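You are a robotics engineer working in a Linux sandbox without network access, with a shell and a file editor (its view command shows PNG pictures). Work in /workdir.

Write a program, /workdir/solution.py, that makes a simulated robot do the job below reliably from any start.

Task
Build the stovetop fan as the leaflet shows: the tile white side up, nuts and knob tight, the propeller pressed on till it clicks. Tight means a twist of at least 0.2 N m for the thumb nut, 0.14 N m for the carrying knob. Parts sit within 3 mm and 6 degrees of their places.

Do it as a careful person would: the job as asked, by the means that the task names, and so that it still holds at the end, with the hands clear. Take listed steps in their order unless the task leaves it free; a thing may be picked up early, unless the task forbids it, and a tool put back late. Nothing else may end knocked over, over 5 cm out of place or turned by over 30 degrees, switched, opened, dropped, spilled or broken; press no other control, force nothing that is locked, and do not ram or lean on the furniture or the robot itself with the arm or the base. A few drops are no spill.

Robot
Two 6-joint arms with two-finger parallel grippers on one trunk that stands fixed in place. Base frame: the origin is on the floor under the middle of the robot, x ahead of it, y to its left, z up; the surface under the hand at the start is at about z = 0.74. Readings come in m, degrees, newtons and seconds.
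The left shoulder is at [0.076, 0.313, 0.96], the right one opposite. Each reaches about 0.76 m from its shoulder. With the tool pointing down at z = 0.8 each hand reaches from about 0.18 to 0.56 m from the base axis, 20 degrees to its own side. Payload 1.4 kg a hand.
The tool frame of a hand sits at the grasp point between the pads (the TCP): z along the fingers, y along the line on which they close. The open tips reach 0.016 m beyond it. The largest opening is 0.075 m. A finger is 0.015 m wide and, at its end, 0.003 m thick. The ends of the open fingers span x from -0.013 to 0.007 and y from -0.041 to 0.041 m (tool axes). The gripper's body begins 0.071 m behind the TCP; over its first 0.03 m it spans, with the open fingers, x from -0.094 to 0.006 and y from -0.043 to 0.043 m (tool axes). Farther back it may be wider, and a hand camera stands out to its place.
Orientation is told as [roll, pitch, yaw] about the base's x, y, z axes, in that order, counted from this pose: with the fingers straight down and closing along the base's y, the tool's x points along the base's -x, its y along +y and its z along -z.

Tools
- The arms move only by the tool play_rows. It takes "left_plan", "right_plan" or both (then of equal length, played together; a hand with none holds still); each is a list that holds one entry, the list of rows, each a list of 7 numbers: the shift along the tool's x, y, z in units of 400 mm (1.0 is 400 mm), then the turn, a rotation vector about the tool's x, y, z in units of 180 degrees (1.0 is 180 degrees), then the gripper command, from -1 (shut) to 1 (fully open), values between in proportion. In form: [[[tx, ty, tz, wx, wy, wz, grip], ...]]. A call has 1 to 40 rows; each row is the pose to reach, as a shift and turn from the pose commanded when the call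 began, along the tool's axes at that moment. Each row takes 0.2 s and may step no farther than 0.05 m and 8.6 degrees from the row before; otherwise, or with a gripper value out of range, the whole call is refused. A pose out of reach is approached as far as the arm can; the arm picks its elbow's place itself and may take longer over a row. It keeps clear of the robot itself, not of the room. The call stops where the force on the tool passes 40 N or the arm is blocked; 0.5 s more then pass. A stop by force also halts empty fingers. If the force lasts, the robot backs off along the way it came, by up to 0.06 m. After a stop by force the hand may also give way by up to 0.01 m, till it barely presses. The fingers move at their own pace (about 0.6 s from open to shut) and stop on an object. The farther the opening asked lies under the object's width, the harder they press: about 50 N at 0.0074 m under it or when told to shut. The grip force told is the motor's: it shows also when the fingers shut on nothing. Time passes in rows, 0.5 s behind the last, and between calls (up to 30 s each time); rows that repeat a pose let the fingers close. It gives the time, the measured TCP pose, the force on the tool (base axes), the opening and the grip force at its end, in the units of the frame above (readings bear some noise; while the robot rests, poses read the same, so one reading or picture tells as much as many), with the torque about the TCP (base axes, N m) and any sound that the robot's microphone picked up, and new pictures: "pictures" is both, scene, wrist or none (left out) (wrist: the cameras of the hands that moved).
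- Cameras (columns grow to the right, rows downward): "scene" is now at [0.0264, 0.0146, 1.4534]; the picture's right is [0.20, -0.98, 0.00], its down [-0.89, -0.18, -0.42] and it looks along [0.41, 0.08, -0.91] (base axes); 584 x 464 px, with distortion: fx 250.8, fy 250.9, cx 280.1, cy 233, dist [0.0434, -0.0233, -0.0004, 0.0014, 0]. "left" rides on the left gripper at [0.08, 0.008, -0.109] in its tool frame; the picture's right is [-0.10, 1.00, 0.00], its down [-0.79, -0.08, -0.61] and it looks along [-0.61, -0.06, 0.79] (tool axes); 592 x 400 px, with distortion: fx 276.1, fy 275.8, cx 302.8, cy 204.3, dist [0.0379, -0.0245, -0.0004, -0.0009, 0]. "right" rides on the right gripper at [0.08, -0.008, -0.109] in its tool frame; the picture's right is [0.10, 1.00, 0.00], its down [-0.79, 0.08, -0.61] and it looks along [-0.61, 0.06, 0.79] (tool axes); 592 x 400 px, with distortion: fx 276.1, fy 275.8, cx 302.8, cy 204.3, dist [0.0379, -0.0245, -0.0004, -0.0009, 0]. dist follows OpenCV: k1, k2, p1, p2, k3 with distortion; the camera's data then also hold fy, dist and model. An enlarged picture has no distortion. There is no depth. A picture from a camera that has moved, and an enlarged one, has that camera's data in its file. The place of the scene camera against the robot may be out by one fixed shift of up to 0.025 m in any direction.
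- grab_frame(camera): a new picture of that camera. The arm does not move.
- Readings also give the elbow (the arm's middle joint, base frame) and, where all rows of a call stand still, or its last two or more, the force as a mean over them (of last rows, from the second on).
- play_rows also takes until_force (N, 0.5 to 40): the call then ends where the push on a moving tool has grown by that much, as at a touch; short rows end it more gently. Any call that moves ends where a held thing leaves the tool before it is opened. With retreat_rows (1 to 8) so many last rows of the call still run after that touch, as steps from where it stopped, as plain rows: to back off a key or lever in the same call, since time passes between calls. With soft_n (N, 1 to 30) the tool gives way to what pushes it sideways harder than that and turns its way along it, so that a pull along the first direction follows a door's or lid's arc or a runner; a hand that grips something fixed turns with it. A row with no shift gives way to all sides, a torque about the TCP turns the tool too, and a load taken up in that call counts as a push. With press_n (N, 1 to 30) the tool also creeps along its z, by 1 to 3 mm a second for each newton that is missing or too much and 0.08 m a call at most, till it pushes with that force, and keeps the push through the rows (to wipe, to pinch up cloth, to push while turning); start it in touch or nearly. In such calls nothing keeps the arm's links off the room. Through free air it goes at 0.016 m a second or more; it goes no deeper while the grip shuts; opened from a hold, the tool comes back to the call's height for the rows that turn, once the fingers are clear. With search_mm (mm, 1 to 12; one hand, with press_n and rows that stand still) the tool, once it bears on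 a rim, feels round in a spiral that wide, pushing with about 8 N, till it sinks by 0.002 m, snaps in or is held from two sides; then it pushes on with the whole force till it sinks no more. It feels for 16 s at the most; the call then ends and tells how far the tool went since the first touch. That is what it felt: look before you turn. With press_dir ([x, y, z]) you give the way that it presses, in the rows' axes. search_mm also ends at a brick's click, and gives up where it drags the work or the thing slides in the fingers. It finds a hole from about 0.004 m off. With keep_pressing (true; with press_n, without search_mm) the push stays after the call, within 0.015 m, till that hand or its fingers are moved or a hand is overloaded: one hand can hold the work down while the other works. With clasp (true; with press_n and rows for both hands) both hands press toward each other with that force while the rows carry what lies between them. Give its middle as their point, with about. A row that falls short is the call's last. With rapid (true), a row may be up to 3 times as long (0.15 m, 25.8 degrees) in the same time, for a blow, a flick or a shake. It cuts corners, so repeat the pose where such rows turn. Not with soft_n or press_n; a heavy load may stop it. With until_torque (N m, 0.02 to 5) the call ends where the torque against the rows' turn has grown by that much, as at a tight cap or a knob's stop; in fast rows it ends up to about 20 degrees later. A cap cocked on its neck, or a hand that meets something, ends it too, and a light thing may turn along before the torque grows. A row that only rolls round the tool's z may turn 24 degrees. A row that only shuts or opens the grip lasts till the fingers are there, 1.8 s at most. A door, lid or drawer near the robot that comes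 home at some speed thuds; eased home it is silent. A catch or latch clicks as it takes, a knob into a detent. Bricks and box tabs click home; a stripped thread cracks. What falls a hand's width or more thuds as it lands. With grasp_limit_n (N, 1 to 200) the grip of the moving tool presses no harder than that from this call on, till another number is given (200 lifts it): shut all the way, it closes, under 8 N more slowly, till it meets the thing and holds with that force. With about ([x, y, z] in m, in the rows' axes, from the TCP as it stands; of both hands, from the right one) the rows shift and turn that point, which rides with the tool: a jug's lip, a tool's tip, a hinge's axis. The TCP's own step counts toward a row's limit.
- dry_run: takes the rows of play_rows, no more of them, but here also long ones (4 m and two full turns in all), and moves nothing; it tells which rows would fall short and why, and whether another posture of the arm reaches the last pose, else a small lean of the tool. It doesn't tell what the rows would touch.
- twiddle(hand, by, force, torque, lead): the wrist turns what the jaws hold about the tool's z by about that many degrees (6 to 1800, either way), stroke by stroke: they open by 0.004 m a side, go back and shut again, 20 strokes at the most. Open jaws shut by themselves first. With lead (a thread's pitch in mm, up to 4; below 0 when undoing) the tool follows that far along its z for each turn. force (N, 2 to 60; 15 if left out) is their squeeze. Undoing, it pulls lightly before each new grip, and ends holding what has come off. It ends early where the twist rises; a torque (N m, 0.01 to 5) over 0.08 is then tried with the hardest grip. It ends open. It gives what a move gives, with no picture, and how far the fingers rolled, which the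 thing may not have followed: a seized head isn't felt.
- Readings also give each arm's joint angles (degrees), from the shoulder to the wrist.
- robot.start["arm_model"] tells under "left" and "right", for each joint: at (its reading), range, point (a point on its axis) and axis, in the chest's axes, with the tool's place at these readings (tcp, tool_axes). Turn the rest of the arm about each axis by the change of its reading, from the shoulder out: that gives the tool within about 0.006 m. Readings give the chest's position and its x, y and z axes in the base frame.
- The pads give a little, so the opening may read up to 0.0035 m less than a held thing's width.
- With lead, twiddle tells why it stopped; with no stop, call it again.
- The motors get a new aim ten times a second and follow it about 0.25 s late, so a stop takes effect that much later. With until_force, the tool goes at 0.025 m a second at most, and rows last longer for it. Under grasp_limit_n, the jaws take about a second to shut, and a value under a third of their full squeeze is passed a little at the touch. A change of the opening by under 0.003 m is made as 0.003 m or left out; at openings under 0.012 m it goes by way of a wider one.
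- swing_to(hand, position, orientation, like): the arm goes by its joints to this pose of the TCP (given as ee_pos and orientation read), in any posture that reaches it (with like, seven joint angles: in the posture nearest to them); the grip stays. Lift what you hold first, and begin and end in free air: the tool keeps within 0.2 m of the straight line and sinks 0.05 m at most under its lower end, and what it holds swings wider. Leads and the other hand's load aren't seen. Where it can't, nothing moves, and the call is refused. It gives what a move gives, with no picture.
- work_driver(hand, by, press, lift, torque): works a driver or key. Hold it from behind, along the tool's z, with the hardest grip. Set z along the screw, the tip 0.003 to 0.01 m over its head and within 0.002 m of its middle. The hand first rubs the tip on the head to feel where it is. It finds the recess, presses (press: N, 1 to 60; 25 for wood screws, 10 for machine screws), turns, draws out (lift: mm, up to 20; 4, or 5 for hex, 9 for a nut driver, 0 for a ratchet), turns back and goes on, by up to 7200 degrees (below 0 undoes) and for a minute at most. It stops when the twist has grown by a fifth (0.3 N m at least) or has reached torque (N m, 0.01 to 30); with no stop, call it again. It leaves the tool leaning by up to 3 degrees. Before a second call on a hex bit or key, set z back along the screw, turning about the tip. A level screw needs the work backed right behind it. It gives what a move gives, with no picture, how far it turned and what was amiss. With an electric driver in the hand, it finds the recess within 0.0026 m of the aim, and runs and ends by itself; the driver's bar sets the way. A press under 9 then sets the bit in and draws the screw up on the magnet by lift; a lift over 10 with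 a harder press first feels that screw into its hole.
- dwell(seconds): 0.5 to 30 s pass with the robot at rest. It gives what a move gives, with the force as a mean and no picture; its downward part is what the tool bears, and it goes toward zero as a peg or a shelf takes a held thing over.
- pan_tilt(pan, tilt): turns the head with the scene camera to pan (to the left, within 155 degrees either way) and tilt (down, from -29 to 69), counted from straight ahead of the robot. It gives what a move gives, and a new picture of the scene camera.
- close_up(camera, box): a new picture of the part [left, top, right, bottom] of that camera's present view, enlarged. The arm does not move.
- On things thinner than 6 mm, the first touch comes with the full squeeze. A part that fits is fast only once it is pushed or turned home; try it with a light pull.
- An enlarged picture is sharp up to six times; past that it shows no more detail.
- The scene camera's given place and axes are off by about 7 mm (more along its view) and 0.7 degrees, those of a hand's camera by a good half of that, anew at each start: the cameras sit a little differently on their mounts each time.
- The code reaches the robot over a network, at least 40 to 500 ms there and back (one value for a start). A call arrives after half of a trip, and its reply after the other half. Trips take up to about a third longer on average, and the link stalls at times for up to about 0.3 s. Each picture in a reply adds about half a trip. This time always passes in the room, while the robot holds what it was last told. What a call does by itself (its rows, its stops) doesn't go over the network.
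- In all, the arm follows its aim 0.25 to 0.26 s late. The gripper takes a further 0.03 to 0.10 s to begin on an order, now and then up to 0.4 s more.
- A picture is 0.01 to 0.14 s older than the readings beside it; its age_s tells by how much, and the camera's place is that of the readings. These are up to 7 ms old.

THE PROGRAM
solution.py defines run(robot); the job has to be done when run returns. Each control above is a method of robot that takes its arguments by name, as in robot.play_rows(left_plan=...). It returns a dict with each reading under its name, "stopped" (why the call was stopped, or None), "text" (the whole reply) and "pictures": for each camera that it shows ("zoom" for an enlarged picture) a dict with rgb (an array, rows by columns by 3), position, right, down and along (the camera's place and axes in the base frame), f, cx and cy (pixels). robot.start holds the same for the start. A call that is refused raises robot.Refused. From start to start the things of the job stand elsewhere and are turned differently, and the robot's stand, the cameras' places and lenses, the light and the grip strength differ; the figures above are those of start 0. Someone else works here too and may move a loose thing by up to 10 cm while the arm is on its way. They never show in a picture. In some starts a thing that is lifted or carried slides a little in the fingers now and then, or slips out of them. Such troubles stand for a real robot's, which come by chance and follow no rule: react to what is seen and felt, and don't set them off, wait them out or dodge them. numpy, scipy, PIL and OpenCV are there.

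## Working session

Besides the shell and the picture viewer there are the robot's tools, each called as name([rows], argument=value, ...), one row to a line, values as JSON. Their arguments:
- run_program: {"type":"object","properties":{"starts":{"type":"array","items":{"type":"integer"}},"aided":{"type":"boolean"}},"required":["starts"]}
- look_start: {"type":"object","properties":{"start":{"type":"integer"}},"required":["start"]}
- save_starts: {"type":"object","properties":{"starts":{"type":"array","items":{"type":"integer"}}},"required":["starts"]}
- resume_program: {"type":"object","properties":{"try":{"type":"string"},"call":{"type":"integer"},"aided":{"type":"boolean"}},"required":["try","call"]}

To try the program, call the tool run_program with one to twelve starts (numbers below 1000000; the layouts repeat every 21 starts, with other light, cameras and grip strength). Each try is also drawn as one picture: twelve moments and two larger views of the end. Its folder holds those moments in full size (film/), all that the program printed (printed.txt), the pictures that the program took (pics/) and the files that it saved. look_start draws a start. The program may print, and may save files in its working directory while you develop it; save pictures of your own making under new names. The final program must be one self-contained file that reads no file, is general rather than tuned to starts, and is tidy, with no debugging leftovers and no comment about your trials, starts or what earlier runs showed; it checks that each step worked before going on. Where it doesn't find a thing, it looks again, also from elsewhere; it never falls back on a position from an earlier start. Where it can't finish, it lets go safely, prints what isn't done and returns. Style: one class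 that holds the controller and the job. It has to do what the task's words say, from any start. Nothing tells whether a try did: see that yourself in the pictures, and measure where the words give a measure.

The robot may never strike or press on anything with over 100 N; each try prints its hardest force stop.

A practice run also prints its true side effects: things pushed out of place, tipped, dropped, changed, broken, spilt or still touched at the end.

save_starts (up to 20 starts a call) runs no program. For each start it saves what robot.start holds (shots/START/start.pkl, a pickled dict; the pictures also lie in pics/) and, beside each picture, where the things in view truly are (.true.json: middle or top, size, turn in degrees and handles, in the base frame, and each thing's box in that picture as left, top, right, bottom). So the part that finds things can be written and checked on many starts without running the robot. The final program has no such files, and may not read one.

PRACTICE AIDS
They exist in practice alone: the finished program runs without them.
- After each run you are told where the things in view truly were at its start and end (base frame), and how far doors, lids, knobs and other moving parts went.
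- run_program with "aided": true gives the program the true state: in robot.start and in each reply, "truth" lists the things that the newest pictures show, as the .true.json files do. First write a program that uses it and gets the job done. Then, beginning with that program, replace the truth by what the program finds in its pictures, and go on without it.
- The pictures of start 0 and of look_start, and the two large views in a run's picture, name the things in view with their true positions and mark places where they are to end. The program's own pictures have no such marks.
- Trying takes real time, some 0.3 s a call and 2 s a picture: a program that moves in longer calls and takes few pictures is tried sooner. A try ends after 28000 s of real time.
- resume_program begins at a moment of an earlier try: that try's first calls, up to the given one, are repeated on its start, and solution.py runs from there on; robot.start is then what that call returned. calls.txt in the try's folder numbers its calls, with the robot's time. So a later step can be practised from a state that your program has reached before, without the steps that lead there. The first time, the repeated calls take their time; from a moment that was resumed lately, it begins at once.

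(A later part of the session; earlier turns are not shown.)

```bash
cd /workdir && cat devlib.py dev_a.py ed.py mk.sh st.py; wc -l mock.py
```

```text
import pickle,os
np.set_printoptions(precision=2,suppress=True,linewidth=200)
def truth_pose(t):
    n=t['name'].split()[-1]; c=np.array(t['centre'])*1000
    return standing(c[0],c[1],t['yaw'])@shift(*{'foot':(0,18.5,0),'block':(0,3.5,0),'motor':(0,21.5,0)}.get(n,(0,0,0)))
def small(p): return {k:(np.clip(np.rint(v),0,255).astype(np.uint8) if k=='image' else v) for k,v in p.items() if isinstance(k,str)}
def draw(pic,shape,pose,blockers=(),g=.7,a=None):
    if a is None: a=cv2.LUT(cv2.cvtColor(cv2.convertScaleAbs(pic['image']),cv2.COLOR_RGB2BGR),(255*(np.arange(256)/255.)**g).astype(np.uint8))
    e=visible_edges(shape,pose,pic,blockers)
    if len(e['index']):
      e['spread']=np.hypot(.6,.15*e['scale']);e['offset'],e['merit']=edge_candidates(pic,e,4);gap,tr=match_edges(e,e['pixel'],e['spread'])
      for u,t in zip(e['pixel'],tr): cv2.circle(a,tuple(np.rint(u*16).astype(int)),12,(0,255,0) if t>.4 else (0,0,255),-1,cv2.LINE_AA,4)
    return a
class Spy:
    """wraps the robot: counts calls, logs"""
    def __init__(s,robot,n=0): s._r=robot;s.n=n;s.start=robot.start;s.Refused=robot.Refused;s.t=0;s.truth=None;s.log=open('log.txt','w',buffering=1)
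    def __getattr__(s,name):
        f=getattr(s._r,name)
        def g(**k):
            s.n+=1;r=f(**k);s.t=r.get('time',s.t);s.last=r
            if r.get('truth'): s.truth=r['truth']
            odd=[x for x in r if not x.startswith(('taken','left_','right_','chest','head','time','stopped','text','pictures','truth')) and 'times; it has' not in x and 'joints allow' not in x]
            if odd: L('ODD',name,{x:r[x] for x in odd})
            if r.get('stopped') or name in('twiddle',) or 'press_n' in k: L(name,{a:b for a,b in k.items() if 'plan' not in a},'->',' | '.join(l for l in r['text'].split('\n') if not l.startswith(('left_','right_','chest','head','time','left joints','right joints')))[:600])
            return r
        return g
SPY=None
def L(*a):
    print(f'[{SPY.n} {SPY.t:.0f}s]',*a,file=SPY.log)
_search,_fit=search_pose,fit_pose
def named(shape): return next((n+'-'*i for n in LYING for i,k in enumerate(LYING[n]) if k.shape is shape),'fan' if len(shape['point'])>300 else 'fing')
DEPTH=[0];FITS=[]
def record(shape,pictures,blockers,pose,q,guess):
    d=to_twist(inv(guess)@pose);L(f'  fit {named(shape)} q={q:.2f} at',pose[:3,3],f'yaw {heading(pose[:3,0]):.1f} tilt {angle_between(pose[:3,2],Z):.1f} d',d)
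    os.makedirs('fits',exist_ok=True)
    for i,p in enumerate(pictures): cv2.imwrite(f'fits/{SPY.n:04d}_{named(shape)}{i}.jpg',draw(p,shape,pose,blockers),[1,88])
    if q<.5 and len(FITS)<150: FITS.append(dict(n=SPY.n,name=named(shape),shape=shape,pose=pose,q=q,blockers=blockers,guess=guess,pics=[dict(small(p),image=cv2.imencode('.jpg',small(p)['image'],[1,97])[1]) for p in pictures]))
def search_pose(shape,guesses,pictures,stiffness,blockers=(),*a,**k):
    DEPTH[0]+=1;pose,q=_search(shape,guesses,pictures,stiffness,blockers,*a,**k);DEPTH[0]-=1
    record(shape,pictures,blockers,pose,q,guesses[len(guesses)//2]);return pose,q
def fit_pose(shape,pose0,pictures,stiffness,blockers=(),*a,**k):
    pose,q=_fit(shape,pose0,pictures,stiffness,blockers,*a,**k)
    if not DEPTH[0]: record(shape,pictures,blockers,pose,q,pose0)
    return pose,q
_follow=FanBuilder.follow;MV=[]
def follow(s,arm,path,*a,**k):
    q0=arm.q;s0=arm.sag;r=_follow(s,arm,path,*a,**k);e=arm.q-path[-1];MV.append((SPY.n,arm.side,q0,[q0,*path][-2],path[-1],arm.q,s0,arm.strain,arm.load.name if arm.load else '',a,k))
    L(f'    mv {arm.side[0]} {arm.load.name if arm.load else ""} d',np.round(path[-1]-q0,1),'err',e,'mm',np.round((forward(arm.side,arm.q)-forward(arm.side,path[-1]))[:3,3],1),'F',arm.force,'sag',np.round(arm.sag,1));return r
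FanBuilder.follow=follow
_watch=FanBuilder.watch
def watch(s,arm,seat,*a,**k):
    r=_watch(s,arm,seat,*a,**k);L('WATCH',arm.load.name,r[:3,3],'tilt',np.round(np.degrees(r[:2,2]),1),f'yaw {heading(r[:3,0]):.1f} q {arm.load.clarity:.2f} fan',np.round(s.foot.pose[:3,3],1),np.round(np.degrees(s.foot.pose[2,:2]),1));return r
FanBuilder.watch=watch
def part(b,name): return next(p for p in b.parts if p.name==name)
def begin(robot,ck=None):
    global SPY
    SPY=Spy(robot)
    if ck is None: return FanBuilder(SPY)
    b=FanBuilder.__new__(FanBuilder);d=pickle.load(open('/workdir/runs/'+ck,'rb'));SPY.n=d.pop('_n');b.__dict__.update(d);b.robot=SPY
    for p in b.parts:
        p.kind=LYING[p.name][getattr(p,"lie",0)]
        if hasattr(p,'way'): p.way=Way(*p.way)
        if p is not b.foot or len(b.parts)==11: p.shape=p.kind.shape
    if not hasattr(b,'seats'): b.seats={'block':shift(-.8,0,84),'motor':shift(-.4,-25.5,123.6)}
    if not hasattr(b,'block'): b.block=SimpleNamespace(name='block',kind=KINDS['block'],shape=KINDS['block'].shape,pose=None,hand=None,fitted=True)
    b.setbacks=0;b.handled=None
    if not hasattr(b,"fallen"): b.fallen=set()
    if not hasattr(b,'viewers'): b.viewers=[];b.head=SimpleNamespace(side='scene')
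    b.block.kind=KINDS['block']
    if hasattr(b.block,'way'): b.block.way=Way(*b.block.way)
    for a in b.arms.values():
        if not hasattr(a,'looks'): a.looks=1
        if not hasattr(a,'strain'): a.strain=np.zeros(6)
    return b
def save(b,name):
    d={k:v for k,v in b.__dict__.items() if k!='robot'};d['_n']=SPY.n;d['cameras']={n:{k:v for k,v in c.items() if k in('pose','f','centre','size','hands')} for n,c in b.cameras.items()}
    for p in b.parts: p.lie=next((i for i,k in enumerate(LYING[p.name]) if k is p.kind),0)
    W=[(p,p.way) for p in b.parts+[b.block] if hasattr(p,'way')]
    for p,w in W: p.way=tuple(w)
    pickle.dump(d,open(f'{name}.pkl','wb'))
    for p,w in W: p.way=w
    L('checkpoint',name)
def guarded(f):
    def run(robot):
        import traceback
        try: f(robot)
        except Exception as e: L(traceback.format_exc());print('EXC',repr(e)[:200])
        pickle.dump(FITS,open('fits.pkl','wb'));pickle.dump(KD,open('kd.pkl','wb'));pickle.dump(MV,open('mv.pkl','wb'))
    return run
def stereo(b,arms,t,guess,tag=''):
    pics=[];keep=b.foot.pose
    for a in arms:
        b.foot.pose=keep
        p=b.look_at_fan(a,guess[:3,3],15 if not hasattr(a,'seen') else 4);a.seen=1
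        pics.append(dict(p,pose=keep@inv(b.foot.pose)@p['pose']))
    b.foot.pose=keep
    P,q=fit_pose(t.shape,keep@guess,pics,leeway([5,5,5,5,5,5]),b.blockers([t]),3)
    R=inv(keep)@P;L('STEREO',tag,R[:3,3],'tilt',np.round(np.degrees(R[:2,2]),1),f'yaw {heading(R[:3,0]):.1f} q {q:.2f}');return R
def snap(b,o,pt,r=22):
    pic=b.zoom(o.side,apply(b.foot.pose,[pt]),r);cv2.imwrite(f'side{SPY.n:04d}.png',(255*(pic['image'][::-1,::-1,::-1].clip(0,255)/255)**.7).astype(np.uint8))
_send=FanBuilder.send;KD=[]
def send(s,arm,aims,*a,**k):
    r=_send(s,arm,aims,*a,**k);KD.append((SPY.n,arm.side,arm.aim,arm.q,arm.force,arm.torque,arm.load.name if arm.load else '',SPY.last.get(arm.side+'_grasp_force'),arm.width));return r
FanBuilder.send=send
_measure=FanBuilder.measure
def measure(s,arm,p,seat):
    r=_measure(s,arm,p,seat);L('MEASURE',p.name,None if r is None else to_twist(r));return r
FanBuilder.measure=measure
_pick=FanBuilder.pick
def pick(s,p,way):
    L('PICK',p.name,tuple(way),p.pose[:2,3]);return _pick(s,p,way)
FanBuilder.pick=pick
def trace(name):
    f=getattr(FanBuilder,name)
    def g(s,*a,**k):
        L(name.upper(),*[x.name for x in a if hasattr(x,'kind')]);return f(s,*a,**k)
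    setattr(FanBuilder,name,g)
for n in('tip_over','examine','make_reachable','draw_nearer','search','review','brace'): trace(n)
_squeeze=FanBuilder.squeeze
def squeeze(s,st,force):
    r=_squeeze(s,st,force);L('SQUEEZE',force,r.get('heard'),s.front.force,s.rear.force,np.round(apply(inv(s.tool(s.rear)),s.tool(s.front)[:3,3]),1));return r
FanBuilder.squeeze=squeeze
def print(*a,**k):
    import builtins
    if SPY and str(a[0]).startswith('setback'): L(*a)
    else: builtins.print(*a,**k)

_twist=FanBuilder.twist;TW=[]
def twist(s,arm):
    r=_twist(s,arm);TW.append(r);return r
FanBuilder.twist=twist
def logged(name):
    f=getattr(FanBuilder,name)
    def g(s,arm,p,sw,*a):
        TW.clear();r=f(s,arm,p,sw,*a);L(name.upper(),arm.side,len(sw),a,round(p.twist,2),'T',np.array(TW),'fan',s.foot.pose[:2,3],f'{heading(s.foot.pose[:3,0]):.1f} hand',to_twist(inv(s.foot.pose@sw[-1])@s.tool(arm))[[0,1,2,5]]);return r
    setattr(FanBuilder,name,g)
logged('run_down');logged('tighten')

def tru(b,tag=''):
    if not b.robot.start.get('truth'): return
    b.call('grab_frame',camera='scene')
    foot=next((t for t in SPY.truth if t['name'].endswith('foot')),None)
    if foot is None: return
    F=truth_pose(foot);o=[]
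    for t in SPY.truth:
        c=apply(inv(F),np.array(t['centre'])*1000)
        if np.linalg.norm(c[:2])<100 and t is not foot: o.append(f"{t['name'].split()[-1][:5]} {c[0]:.0f},{c[1]:.0f},{c[2]:.0f} y{wrap(t['yaw']-foot['yaw']):.0f} t{t['tilt']}")
    L('TRUE',tag,foot['centre'],foot['yaw'],' | '.join(o))
def whole(b,first=0,last=99):
    import time
    steps=list(b.steps().items())
    for k,(name,step) in enumerate(steps):
        if not first<=k<=last: continue
        L('STEP',k,name,f'cpu {time.process_time():.0f}')
        ok=b.attempt(step)
        tru(b,name)
        if k==0 and ok: L('offsets',[a.offsets for a in b.arms.values()],[p.name for p in b.parts if p.pose is None])
        if not ok: print('FAILED',name);L('FAILED',name);break
        save(b,f's{k}')
    else: print('DONE');L('DONE',f'cpu {time.process_time():.0f}')
    if last==99: b.attempt(b.clear_away);tru(b,'end')
def knock(b,p,target):
    """dev only: tips an upright or lying part so that it lies as target"""
    import copy
    cur=p.kind
    # rotate cur's frame about Z so that a forward quarter turn gives target (up to yaw)
    for yaw in range(0,360,90):
        R=turn(Y,90)@turn(Z,yaw)@cur.rest@inv(target.rest)
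        if R[2,2]>.97: break
    else: raise Exception('no quarter turn')
    k=tipped(KINDS[p.name],turn(Z,yaw)@cur.rest,target,cur.period if cur.period<360 else 360)
    if cur.onto is None: k.floor=cur.floor
    b.lay(p,k,p.pose@cur.rest@inv(k.rest));b.tip_over(p)
@guarded
def run(robot):
    whole(begin(robot))
def sub(f,a,b,c=1):
    f=f if '.' in f else next(__import__('glob').iglob(f'src/{f}_*.py'))
    s=open(f).read(); assert a in s,(f,a); open(f,'w').write(s.replace(a,b) if c==0 else s.replace(a,b,c))
def setfn(f,name,new):
    """replace the def called name (method or function) by new text"""
    import re
    f=f if '.' in f else next(__import__('glob').iglob(f'src/{f}_*.py'))
    s=open(f).read();m=re.search(r'^( *)def '+name+r'\(',s,re.M);assert m,(f,name);ind=m.group(1)
    e=re.search(r'\n+(?= {0,%d}\S)'%len(ind),s[m.end():]);end=m.end()+e.start() if e else len(s.rstrip('\n'))
    new=new.strip('\n')
    open(f,'w').write(s[:m.start()]+new+s[end:] if new else s[:m.start()].rstrip('\n')+s[end:])
#!/bin/bash
cd /workdir; python3 - "$@" <<'P'
import sys,glob
parts=[open(f).read().rstrip('\n') for f in sorted(glob.glob('src/*.py'))]
out=''
for p in parts: out+=('' if not out else '\n\n' if p.startswith('    ') else '\n\n\n')+p
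open('built.py','w').write(out+'\n')
for f in sys.argv[1:]: out+='\n\n\n'+open(f).read()
open('solution.py','w').write(out.rstrip('\n')+'\n')
P
"""per step: time, picks, sinks, watches, setbacks"""
import re,sys,glob
for d in sorted(glob.glob(f'runs/{sys.argv[1]}_start*'),key=lambda d:int(d.split('start')[1])):
    L=open(d+'/log.txt').read().split('\n');o=[];cur=None
    for l in L:
        m=re.match(r'\[(\d+) (\d+)s\] STEP (\d+)',l)
        if m: cur=dict(k=int(m[3]),s=0,w=0,b=0,p=0,way='');o.append(cur)
        elif cur:
            if re.search(r'mv . \w+ d \[ ?-?0\.0* +[\d.]+ +-?0\.0* +-?0\.0* +-?0\.0* +-?0\.0* *\]',l) and float(re.findall(r'-?[\d.]+',l.split(' d ')[1])[1])>1: cur['s']+=1
            cur['w']+='WATCH' in l;cur['b']+='setback' in l
            m=re.search(r"PICK \w+ \('(\w)\w+', (\d+), (-?\d+)",l)
            if m: cur['p']+=1;cur['way']=m[1]+m[3]
    print(d.split('_')[1].ljust(8),' '.join(f"{c['k']}:{c['way']}/{c['s']}/{c['w']}{'!'*c['b']}".ljust(12) for c in o if c['k']>=2))
81 mock.py
```

```bash
cd /workdir && cat mock.py; python3 st.py 072
```

```text
"""kinematic mock of the whole job: perfect vision, no friction; reports setbacks, hops, clipping, clearances"""
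import json,glob,sys,time,traceback
exec(open('built.py').read())
np.set_printoptions(precision=1,suppress=True,linewidth=200)
def truth_pose(t):
    n=t['name'].split()[-1]; c=np.array(t['centre'])*1000
    return standing(c[0],c[1],t['yaw'])@shift(*{'foot':(0,18.5,0),'block':(0,3.5,0),'motor':(0,21.5,0)}.get(n,(0,0,0)))
def things(s): return json.load(open(glob.glob(f'shots/{s}/pics/*scene*.true.json')[0]))['things']
def play(q): return np.zeros(6)
def fit_pose(shape,pose,*a,**k): return pose,.9
def search_pose(shape,guesses,*a,**k): return guesses[len(guesses)//2],.9
def pocket_evidence(shape,pose,*a): return 5*(np.allclose(pose,B.block.pose))
import pickle
class Rob:
    class Refused(Exception): pass
class Mock(FanBuilder):
    def __init__(s,start,seed=0):
        global B;B=s
        r=Rob();r.start=pickle.load(open(f'shots/{start}/start.pkl','rb'));super().__init__(r)
        s.hist=[];s.rowsn=0;s.R=np.random.default_rng(start*100+seed);s.minroom=(99,);s.mingap=(999,);s.clip=(0,);s.name=''
        T=things(start);s.true={}
        for name in KINDS:
            for p,t in zip([p for p in s.parts if p.name==name],[t for t in T if t['name'].split()[-1]==name]): p.true=truth_pose(t)
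        s.leaf=next((t for t in T if 'leaflet' in t['name']),None)
    def call(s,*a,**k): return {'stopped':None,'heard':'snap'}
    def get_ready(s):
        for side,a in s.arms.items():
            a.offsets=s.R.normal(0,1,6)*[.6,.4,.6,1.8,1.3,3.5];a.q=a.aim=s.joints(a,shift(200,300*SIDES[side],950)@pointing(0,10))
        c=s.cameras['scene'];c['pose']=shift(26,0,1460)@turn(Y,55+90)@turn(Z,-90)
        s.clutter=[]
        if s.leaf is not None:
            t=s.leaf;P=standing(t['centre'][0]*1000,t['centre'][1]*1000,t['yaw']);h=np.array(t['size'][:2])*500
            s.clutter=moved(solid(rectangle(-h[0],h[0],-h[1],h[1]),0,300),P)['solids']
        s.survey();s.calibrate()
    def survey(s,*a):
        for a in s.arms.values(): s.park(a)
        for p in s.parts:
            if p.pose is None: p.pose=shift(*s.R.normal(0,[6,4,0]))@p.true;p.rough=True
    def adjust(s): pass
    def draw_nearer(s,p,*a): s.hist+=[p.name[:3]+':DRAG','>'];super().draw_nearer(p,*a)
    def zoom(s,name,*a): return s.camera(name)
    def sight(s,p,name,*a,**k):
        if getattr(p,'rough',0) and name!='scene': p.pose=p.true if p.kind.period else shift(*(p.true-p.pose)[:3,3])@p.pose;p.rough=False
        return True
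    def send(s,arm,aims,openings=None,**o):
        s.rowsn+=len(aims)+3
        arm.aim=aims[-1];arm.q=aims[-1]-s.allowance(arm,aims[-1]-s.allowance(arm,aims[-1]-s.allowance(arm,aims[-1])))
        if openings:
            arm.opening=openings[-1];arm.width=openings[-1] or getattr(s,'want',20)
        o=s.other(arm);ob=arm_balls(o.side,o.q+o.offsets,BODY)
        for q in aims[::3]: s.mingap=min(s.mingap,(round(gap(arm_balls(arm.side,q+arm.offsets,BODY),ob)),s.name))
    def follow(s,arm,path,*a,**k):
        e=max(np.linalg.norm((forward(arm.side,within_limits(q))-forward(arm.side,q))[:3,3]) for q in path)
        s.clip=max(s.clip,(round(e),s.name,sys._getframe(2).f_code.co_name));super().follow(arm,path,*a,**k);arm.sag=np.zeros(6)
    def slide(s,arm,goal,*a,**k):
        super().slide(arm,goal,*a,**k);e=np.linalg.norm((s.tool(arm)-goal)[:3,3]);s.clip=max(s.clip,(round(e),s.name,sys._getframe(1).f_code.co_name))
    def pick(s,part,way):
        s.want=part.kind.width;s.hist.append(f'{part.name[:3]}:{way.side[0]}{way.azimuth:.0f}/{way.tilt}');super().pick(part,way)
    def brace(s,*a): s.want=49.8;super().brace(*a)
    def put(s,part,pose): s.hist.append(f'>({pose[0,3]:.0f},{pose[1,3]:.0f})');super().put(part,pose)
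    def twist(s,arm): return .5*(sys._getframe(1).f_code.co_name=="tighten")
    def squeeze(s,*a): return {'stopped':None,'heard':'snap'}
    def lean_in(s,part,seat,*a):
        r=super().lean_in(part,seat,*a);return r
def job(st,seed=0,first=0,last=99):
    b=Mock(st,seed);t=time.time();out=[]
    for k,(name,step) in enumerate(b.steps().items()):
        if k>last: break
        b.name=name.split()[-1]+str(k)
        try: step()
        except Setback as e:
            b.hist.append(f'!!{b.name}: {e} @'+'/'.join(f.name for f in traceback.extract_tb(e.__traceback__)[-4:-1]));break
    else:
        try: b.clear_away()
        except Setback as e: b.hist.append(f'!!end: {e}')
    print(st,getattr(b,'front',b.head).side[0],f'cpu{time.time()-t:.0f} gap{b.mingap} clip{b.clip}',*[h for i,h in enumerate(b.hist) if VERB or h[0] in '>!' or b.hist[(i+1)%len(b.hist)][0]=='>'],flush=True);return b
VERB=0
if __name__=='__main__':
    from multiprocessing import Pool
    def f(a): job(*a)
    with Pool(2) as p: p.map(f,[(int(s),0) for s in (sys.argv[1:] or range(21))],1)
start12  2:r35/1/9    3:l0/1/9!!!!!!!!
start13  2:r35/1/11   3:l0/1/10    4:l20/1/6!   5:l20/1/10   6:l0/1/20    7:r30/3/28   8:r30/1/5!!  9:r10/1/6    10:r40/1/9   11:r-10/0/26
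start14  2:r35/1/9    3:l0/1/9     4:l0/1/9     5:l0/1/12    6:l20/1/9    7:r30/4/23   8:r30/16/78! 9:l10/1/6    10:r40/2/18  11:r-10/0/21
start15  
start16  2:r40/1/8    3:l10/1/9    4:l0/1/10    5:l10/1/6    6:l0/3/24    7:r30/5/27   8:r30/1/7    9:l10/1/7    10:r40/1/12! 11:r-10/0/19
start17  2:r35/1/8    3:r0/1/10    4:l0/1/7     5:l20/1/11   6:l0/1/7     7:r30/1/6    8:r30/7/30   9:l10/1/8    10:r40/2/25  11:r-10/0/8 
start18  2:r40/1/9!   3:l0/1/20    4:l0/1/34!!!! 5:l10/1/13!  6:l10/0/136!!!!!!!!
start19  2:r35/1/10   3:r10/1/10   4:l0/1/10    5:l0/1/11    6:l10/1/11   7:r30/2/10   8:r40/1/7    9:l10/1/5    10:r40/1/12  11:r-10/0/33
start20  
start22  2:r35/1/9    3:l0/1/10    4:l0/1/8!    5:l20/1/7    6:l20/1/8!   7:r30/1/7    8:r30/6/29   9:r10/1/5    10:r40/1/16  11:r-10/0/12
start26  2:r35/1/8    3:l10/1/10!  4:l0/1/8     5:l0/1/8     6:l20/1/11   7:r30/2/17   8:r40/3/15   9:l10/1/8!   10:r40/1/9   11:r-10/0/24
start31  2:r40/1/8!   3:l0/1/13    4:l20/1/10   5:l10/1/7    6:l20/1/17   7:r30/4/19   8:r30/4/28   9:l10/1/11   10:r40/1/14  11:r-10/0/100!
```

```bash
cd /workdir && grep -nE "STEP|setback|PICK|ODD|play_rows|swing_to" runs/072_start18/log.txt | head -40; echo; awk '/STEP 1 /,/STEP 2 /' runs/072_start18/log.txt | cut -c1-230 | sed -n 1,70p
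```

```text
1:[0 0s] STEP 0 finding the parts cpu 1
65:[80 110s] STEP 1 the foot cpu 51
66:[80 110s] PICK motor ('right', 90, 20) [487.9  -18.67]
84:[101 162s] PICK nut ('right', 40, 0) [384.16  -8.49]
102:[122 189s] PICK foot ('left', 0, 50) [626.05  -2.16]
113:[133 214s] ODD play_rows {'stops so far': 1}
114:[133 214s] play_rows {} -> stops so far: 1 | stopped in row 8 (left hand): the arm was blocked; the commanded pose is now the measured one
115:[133 214s] setback: the left arm was stopped: stopped in row 8 (left hand): the arm was blocked; the commanded pose is now the measured one
116:[134 215s] ODD play_rows {'stops so far': 1}
117:[135 216s] ODD play_rows {'stops so far': 1}
118:[136 219s] ODD play_rows {'stops so far': 2}
119:[136 219s] play_rows {} -> stops so far: 2 | stopped in row 8 (left hand): the arm was blocked; the commanded pose is now the measured one
120:[136 219s] setback: the left arm was stopped: stopped in row 8 (left hand): the arm was blocked; the commanded pose is now the measured one
121:[137 220s] ODD play_rows {'stops so far': 2}
122:[138 221s] ODD play_rows {'stops so far': 2}
123:[139 223s] ODD play_rows {'stops so far': 2}
125:[140 233s] ODD play_rows {'stops so far': 2}
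126:[141 236s] ODD play_rows {'stops so far': 2}
129:[143 238s] ODD play_rows {'stops so far': 2}
131:[144 240s] ODD play_rows {'stops so far': 2}
133:[145 241s] ODD play_rows {'stops so far': 2}
134:[146 242s] ODD play_rows {'stops so far': 2}
135:[147 244s] ODD play_rows {'stops so far': 2}
138:[149 253s] ODD play_rows {'stops so far': 2}
157:[171 253s] PICK foot ('left', 0, 0) [382.7    3.27]
158:[172 277s] ODD play_rows {'stops so far': 2}
159:[173 284s] ODD play_rows {'stops so far': 2}
162:[175 286s] ODD play_rows {'stops so far': 2}
165:[177 289s] ODD play_rows {'stops so far': 2}
168:[179 290s] ODD play_rows {'stops so far': 2}
171:[181 292s] ODD play_rows {'stops so far': 2}
174:[183 294s] ODD play_rows {'stops so far': 2}
177:[185 296s] ODD play_rows {'stops so far': 2}
180:[187 298s] ODD play_rows {'stops so far': 2}
183:[189 300s] ODD play_rows {'stops so far': 2}
186:[191 302s] ODD play_rows {'stops so far': 2}
189:[193 304s] ODD play_rows {'stops so far': 2}
191:[194 306s] ODD play_rows {'stops so far': 2}
195:[196 309s] ODD play_rows {'stops so far': 2}
198:[198 314s] ODD play_rows {'stops so far': 2}

[80 110s] STEP 1 the foot cpu 51
[80 110s] PICK motor ('right', 90, 20) [487.9  -18.67]
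[82 140s]     mv r  d [ 92.7  56.5 -40.1 -25.5  -3.3  -6.4] err [-0.02  0.55 -0.09  0.18 -0.15 -0.37] mm [-1.4 -0.9 -4.1] F [-0.2 -0.7  0.6] sag [ 0.1 -0.1  0.3  0.1  0.2  0.1]
[83 140s]   fit motor q=0.76 at [484.42 -19.86 741.09] yaw -50.9 tilt 0.5 d [-1.25 -3.44  5.3   0.24  0.24  0.55]
[84 143s]     mv r  d [ 0.1 -0.3  1.9 -2.1  0.1 -0.1] err [-0.04  0.13  0.19  0.13 -0.07 -0.23] mm [-1.6 -1.4 -2. ] F [-0.1 -0.6  0.1] sag [ 0.1 -0.1  0.4  0.1  0.2  0.1]
[85 143s]   fit motor q=0.80 at [484.06 -19.72 741.2 ] yaw -50.8 tilt 0.5 d [-0.34 -0.19  0.11 -0.33  0.18  0.09]
[86 145s]     mv r  d [ 0.2  5.2 -0.3 -5.4  0.1  0.2] err [-0.09  0.17 -0.19  0.26 -0.03 -0.08] mm [-0.1 -0.9 -0.7] F [-1.5 -0.9  0. ] sag [ 0.1 -0.1  0.4  0.1  0.2  0.1]
[87 145s]   fit motor q=0.84 at [484.49 -18.87 740.81] yaw -50.6 tilt 0.5 d [-0.38  0.87 -0.4  -0.38 -0.09  0.22]
[88 147s]     mv r  d [ 0.   0.   0.  -0.4 -0.3 -0.1] err [-0.05 -0.04  0.06 -0.04  0.1  -0.3 ] mm [ 0.5 -0.8  0.1] F [0.5 0.8 0.1] sag [ 0.1 -0.1  0.4  0.1  0.2  0.1]
[89 147s]   fit motor q=0.83 at [484.57 -19.49 740.88] yaw -50.6 tilt 1.0 d [ 0.52 -0.34  0.07 -0.61 -0.01 -0.08]
[91 149s]   fit motor q=0.83 at [484.85 -20.02 740.78] yaw -50.6 tilt 1.6 d [ 0.05 -0.15 -0.07 -1.55  0.19 -0.27]
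[92 152s]     mv r motor d [-0.1 -5.6 -1.9  7.5 -0.  -0. ] err [ 0.01  0.4   0.55 -0.39  0.11 -0.02] mm [-2.1 -1.6 -5.5] F [ 0.8 -0.3 -0.3] sag [0.1 0.  0.6 0.  0.2 0.1]
[93 152s]   fit motor q=0.82 at [480.4  -23.22 783.82] yaw -50.6 tilt 0.5 d [-0.08  1.11 -0.08  1.79 -0.06  0.01]
[94 154s]     mv r motor d [ -3.7   3.3  -2.7   0.1  -4.7 -14.2] err [-0.07 -0.01  0.03  0.21  0.05 -0.09] mm [-0.5 -1.2 -0.2] F [-1.3 -1.2 -0.3] sag [0.1 0.  0.6 0.  0.2 0.1]
[95 154s]   fit motor q=0.84 at [499.18 -41.14 769.86] yaw -39.4 tilt 0.2 d [-0.03 -0.03  0.07  0.05 -0.04  0.04]
[96 156s]     mv r motor d [ 0.1  2.5  1.3 -4.   0.   0.1] err [-0.03  0.23 -0.07  0.41  0.08  0.15] mm [-1.7 -1.3 -1.8] F [-1.4 -0.3 -0.5] sag [0.1 0.1 0.5 0.1 0.2 0.1]
[97 158s]     mv r motor d [ 0.   0.9  0.5 -1.9 -0.1 -0.2] err [-0.06 -0.29 -0.51  0.47 -0.03 -0.18] mm [2.3 0.5 4.3] F [-0.1  1.2 -0.5] sag [0.1 0.1 0.5 0.1 0.2 0.1]
[100 162s]     mv r  d [-0.3 -5.3  0.2  5.1 -0.1 -0.3] err [ 0.02  0.42 -0.24 -0.18  0.02 -0.27] mm [ 1.   0.4 -2.2] F [ 2.7  1.8 -1. ] sag [0.1 0.  0.4 0.1 0.2 0.1]
[101 162s]   fit motor q=0.77 at [501.57 -40.86 740.88] yaw -39.3 tilt 0.4 d [ 0.34 -1.7   0.88  0.05  0.35 -0.03]
[101 162s] PICK nut ('right', 40, 0) [384.16  -8.49]
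[103 168s]     mv r  d [ 13.4   7.  -15.9  27.9   6.9  18.2] err [-0.27  0.17  0.53 -0.58 -0.88 -0.72] mm [-0.6 -0.5 -3.5] F [-3.4 -2.6 -0.7] sag [ 0.1  0.1  0.4 -0.2  0.2  0.1]
[104 168s]   fit nut q=0.72 at [382.32 -11.37 741.88] yaw 5.1 tilt 0.5 d [-2.08 -2.7   0.84 -0.19  0.18 -0.  ]
[105 170s]     mv r  d [ 0.3 -0.2  3.  -3.   1.1  0.7] err [-0.23  0.07  0.38  0.1  -0.41  0.02] mm [-1.8 -2.1 -1.7] F [1.2 0.3 0.4] sag [-0.   0.1  0.6 -0.2 -0.   0.1]
[106 170s]   fit nut q=0.67 at [382.83 -10.35 741.87] yaw 5.1 tilt 0.7 d [ 0.6   0.98 -0.   -0.63 -0.27  0.  ]
[107 173s]     mv r  d [ 0.3  3.8  1.8 -6.2  0.4  0. ] err [-0.12  0.17 -0.58  0.67 -0.21  0.03] mm [ 0.2 -0.2  1.2] F [ 0.3  0.5 -0.1] sag [-0.   0.1  0.6 -0.2 -0.   0.1]
[108 173s]   fit nut q=0.68 at [382.59  -9.67 741.72] yaw 5.1 tilt 0.6 d [-0.18  0.7  -0.15  0.26  0.18  0.  ]
[109 174s]     mv r  d [ 0.   0.   0.3 -0.5 -0.3  0. ] err [-0.07  0.02  0.04  0.07  0.21  0.01] mm [ 0.3 -1.3 -0.2] F [-1.7 -1.5 -0.4] sag [-0.   0.1  0.6 -0.2 -0.   0.1]
[110 174s]   fit nut q=0.69 at [382.61  -9.6  741.4 ] yaw 5.1 tilt 0.5 d [ 0.03  0.07 -0.31  0.15  0.05 -0.  ]
[112 176s]   fit nut q=0.70 at [382.82 -10.27 742.35] yaw 5.0 tilt 1.0 d [-0.33 -0.15  1.23 -0.71  0.65  0.03]
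[113 178s]     mv r nut d [-0.  -4.4 -3.6  8.   0.  -0. ] err [-0.11  0.49 -0.17 -0.41 -0.02 -0.13] mm [ 1.5  0.2 -3.3] F [ 2.9  1.6 -0.8] sag [-0.1  0.3  0.5 -0.3 -0.1  0.1]
[114 178s]   fit nut q=0.67 at [384.89  -9.71 787.97] yaw 4.9 tilt 0.7 d [ 0.28  0.22 -0.58  0.06 -0.22 -0.01]
[115 181s]     mv r nut d [-15.5  -7.1  17.6 -11.2   0.1   2.9] err [-0.02  0.35 -0.29  0.3   0.24 -0.04] mm [-0.2 -1.  -1.2] F [-0.1 -0.4 -0.7] sag [-0.1  0.4  0.4 -0.2 -0.1  0. ]
[116 181s]   fit nut q=0.72 at [ 420.02 -121.    768.75] yaw -13.4 tilt 0.5 d [ 0.01 -0.01  0.09 -0.   -0.02 -0.  ]
[117 183s]     mv r nut d [ 0.   2.1  1.7 -4.2 -0.2  0. ] err [ 0.02  0.02 -0.16  0.29  0.16 -0.  ] mm [-0.1 -0.4  0.6] F [ 0.6  0.2 -0.9] sag [-0.1  0.4  0.4 -0.1 -0.1  0. ]
[118 185s]     mv r nut d [-0.   1.1  0.5 -1.8 -0.2  0. ] err [ 0.02 -0.52 -0.04  0.21  0.19 -0.01] mm [1.3 0.1 3.7] F [-2.3 -1.2  0.9] sag [-0.1  0.4  0.4 -0.1 -0.1  0. ]
[121 189s]     mv r  d [ 0.  -4.3 -2.1  6.4  0.   0. ] err [-0.13 -0.19 -0.1  -0.22 -0.07 -0.13] mm [2.2 0.1 1.4] F [-0.3 -0.3  0.4] sag [-0.1  0.1  0.5 -0.3 -0.1  0.1]
[122 189s]   fit nut q=0.66 at [ 422.16 -120.9   739.51] yaw -13.4 tilt 0.7 d [ 0.95 -0.85 -0.49 -0.71 -0.02  0.  ]
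[122 189s] PICK foot ('left', 0, 50) [626.05  -2.16]
[123 195s]     mv r  d [-86.3 -57.4  39.8   9.2   0.    0.2] err [ 0.29 -0.98 -0.44  0.31  0.86  0.87] mm [-0.2 -1.1  5.2] F [0.6 0.7 0.6] sag [ 0.1 -0.4  0.3 -0.1  0.4  0.5]
[125 203s]     mv l  d [ 95.5  72.4 -69.1 -33.7  30.9  31. ] err [ 0.3  -0.21  0.04 -0.18 -0.15 -0.12] mm [-1.3 -3.6  2.2] F [-0.7  1.2 -0.4] sag [ 0.  -0.   0.2 -0.   0.1  0.1]
[126 203s]   fit foot q=0.66 at [626.51   1.44 739.53] yaw 8.3 tilt 0.2 d [ 0.93  3.5   0.53  0.27 -0.09  0.79]
[127 206s]     mv l  d [-0.3  0.7  2.4 -2.7  0.9  0.5] err [-0.01 -0.23 -0.24  0.09 -0.25 -0.3 ] mm [ 0.7 -1.   3.6] F [ 0.6  0.  -0.3] sag [ 0.  -0.   0.2 -0.   0.1  0.1]
[128 206s]   fit foot q=0.61 at [624.86  -0.32 739.5 ] yaw 8.1 tilt 0.2 d [-1.89 -1.5  -0.03 -0.01  0.01 -0.24]
[129 208s]     mv l  d [-0.8  6.1 -3.6 -2.7 -0.5 -0.7] err [-0.03 -0.07 -0.02  0.29 -0.12  0.1 ] mm [-0.5  0.3  0.1] F [ 1.6 -1.1  0. ] sag [ 0.  -0.   0.2 -0.   0.1  0.1]
[130 208s]   fit foot q=0.51 at [623.37   0.56 739.98] yaw 9.8 tilt 0.1 d [-1.35  1.09  0.48 -0.01 -0.05  1.78]
[132 210s]   fit foot q=0.52 at [624.91  -0.5  739.84] yaw 8.0 tilt 0.1 d [ 1.38 -0.25 -0.03 -0.1  -0.01 -0.03]
[132 210s]   fit foot q=0.54 at [623.17  -0.3  740.06] yaw 9.8 tilt 0.1 d [-0.3   0.2   0.19 -0.05 -0.07  1.7 ]
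[132 210s]   fit foot q=0.54 at [623.17  -0.3  740.06] yaw 9.8 tilt 0.1 d [-0.31  0.2   0.19 -0.05 -0.07  1.71]
[133 214s] ODD play_rows {'stops so far': 1}
[133 214s] play_rows {} -> stops so far: 1 | stopped in row 8 (left hand): the arm was blocked; the commanded pose is now the measured one
[133 214s] setback: the left arm was stopped: stopped in row 8 (left hand): the arm was blocked; the commanded pose is now the measured one
[134 215s] ODD play_rows {'stops so far': 1}
[135 216s] ODD play_rows {'stops so far': 1}
[136 219s] ODD play_rows {'stops so far': 2}
[136 219s] play_rows {} -> stops so far: 2 | stopped in row 8 (left hand): the arm was blocked; the commanded pose is now the measured one
[136 219s] setback: the left arm was stopped: stopped in row 8 (left hand): the arm was blocked; the commanded pose is now the measured one
[137 220s] ODD play_rows {'stops so far': 2}
[138 221s] ODD play_rows {'stops so far': 2}
[139 223s] ODD play_rows {'stops so far': 2}
[139 223s]     mv l foot d [ -0.1   1.5 -10.9   9.3  -0.   -0.1] err [-0.01 -1.66  1.61 -2.22  0.02 -0.07] mm [ 3.6 -2.4 12. ] F [ 0.5 -0.8 -4.2] sag [ 0.  -0.   0.2 -0.   0.1  0.1]
[140 233s] ODD play_rows {'stops so far': 2}
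[141 236s] ODD play_rows {'stops so far': 2}
[141 236s]     mv l foot d [ -2.1 -40.3  85.1 -43.7 -66.  -68.9] err [ 0.1   0.77  0.91 -3.48  1.51  0.79] mm [ 5.8 -0.5 -4.6] F [-0.3  0.5 -5.8] sag [ 0.1  0.8  1.1 -3.5  1.6  0.8]
[142 236s]   fit foot q=0.50 at [388.42  -1.28 765.05] yaw -81.8 tilt 1.7 d [ 0.23 -0.06  0.04 -0.01 -0.13  0.01]
[143 238s] ODD play_rows {'stops so far': 2}
[143 238s]     mv l foot d [-0.1  2.9  0.4 -1.2 -1.4 -0.9] err [-0.    0.27 -0.26  0.1  -0.04 -0.38] mm [ 0.8 -0.4 -0.8] F [-1.1 -0.5 -6.2] sag [ 0.1  0.9  1.1 -3.5  1.5  0.7]
[144 240s] ODD play_rows {'stops so far': 2}
[144 240s]     mv l foot d [ 0.   1.4  0.7 -2.2  0.   0.4] err [-0.03 -0.47 -0.71  0.32 -0.18 -0.04] mm [ 3.7 -2.8  6.5] F [-0.9  0.8 -5.6] sag [ 0.1  0.9  1.1 -3.5  1.5  0.7]
[145 241s] ODD play_rows {'stops so far': 2}
[146 242s] ODD play_rows {'stops so far': 2}
```

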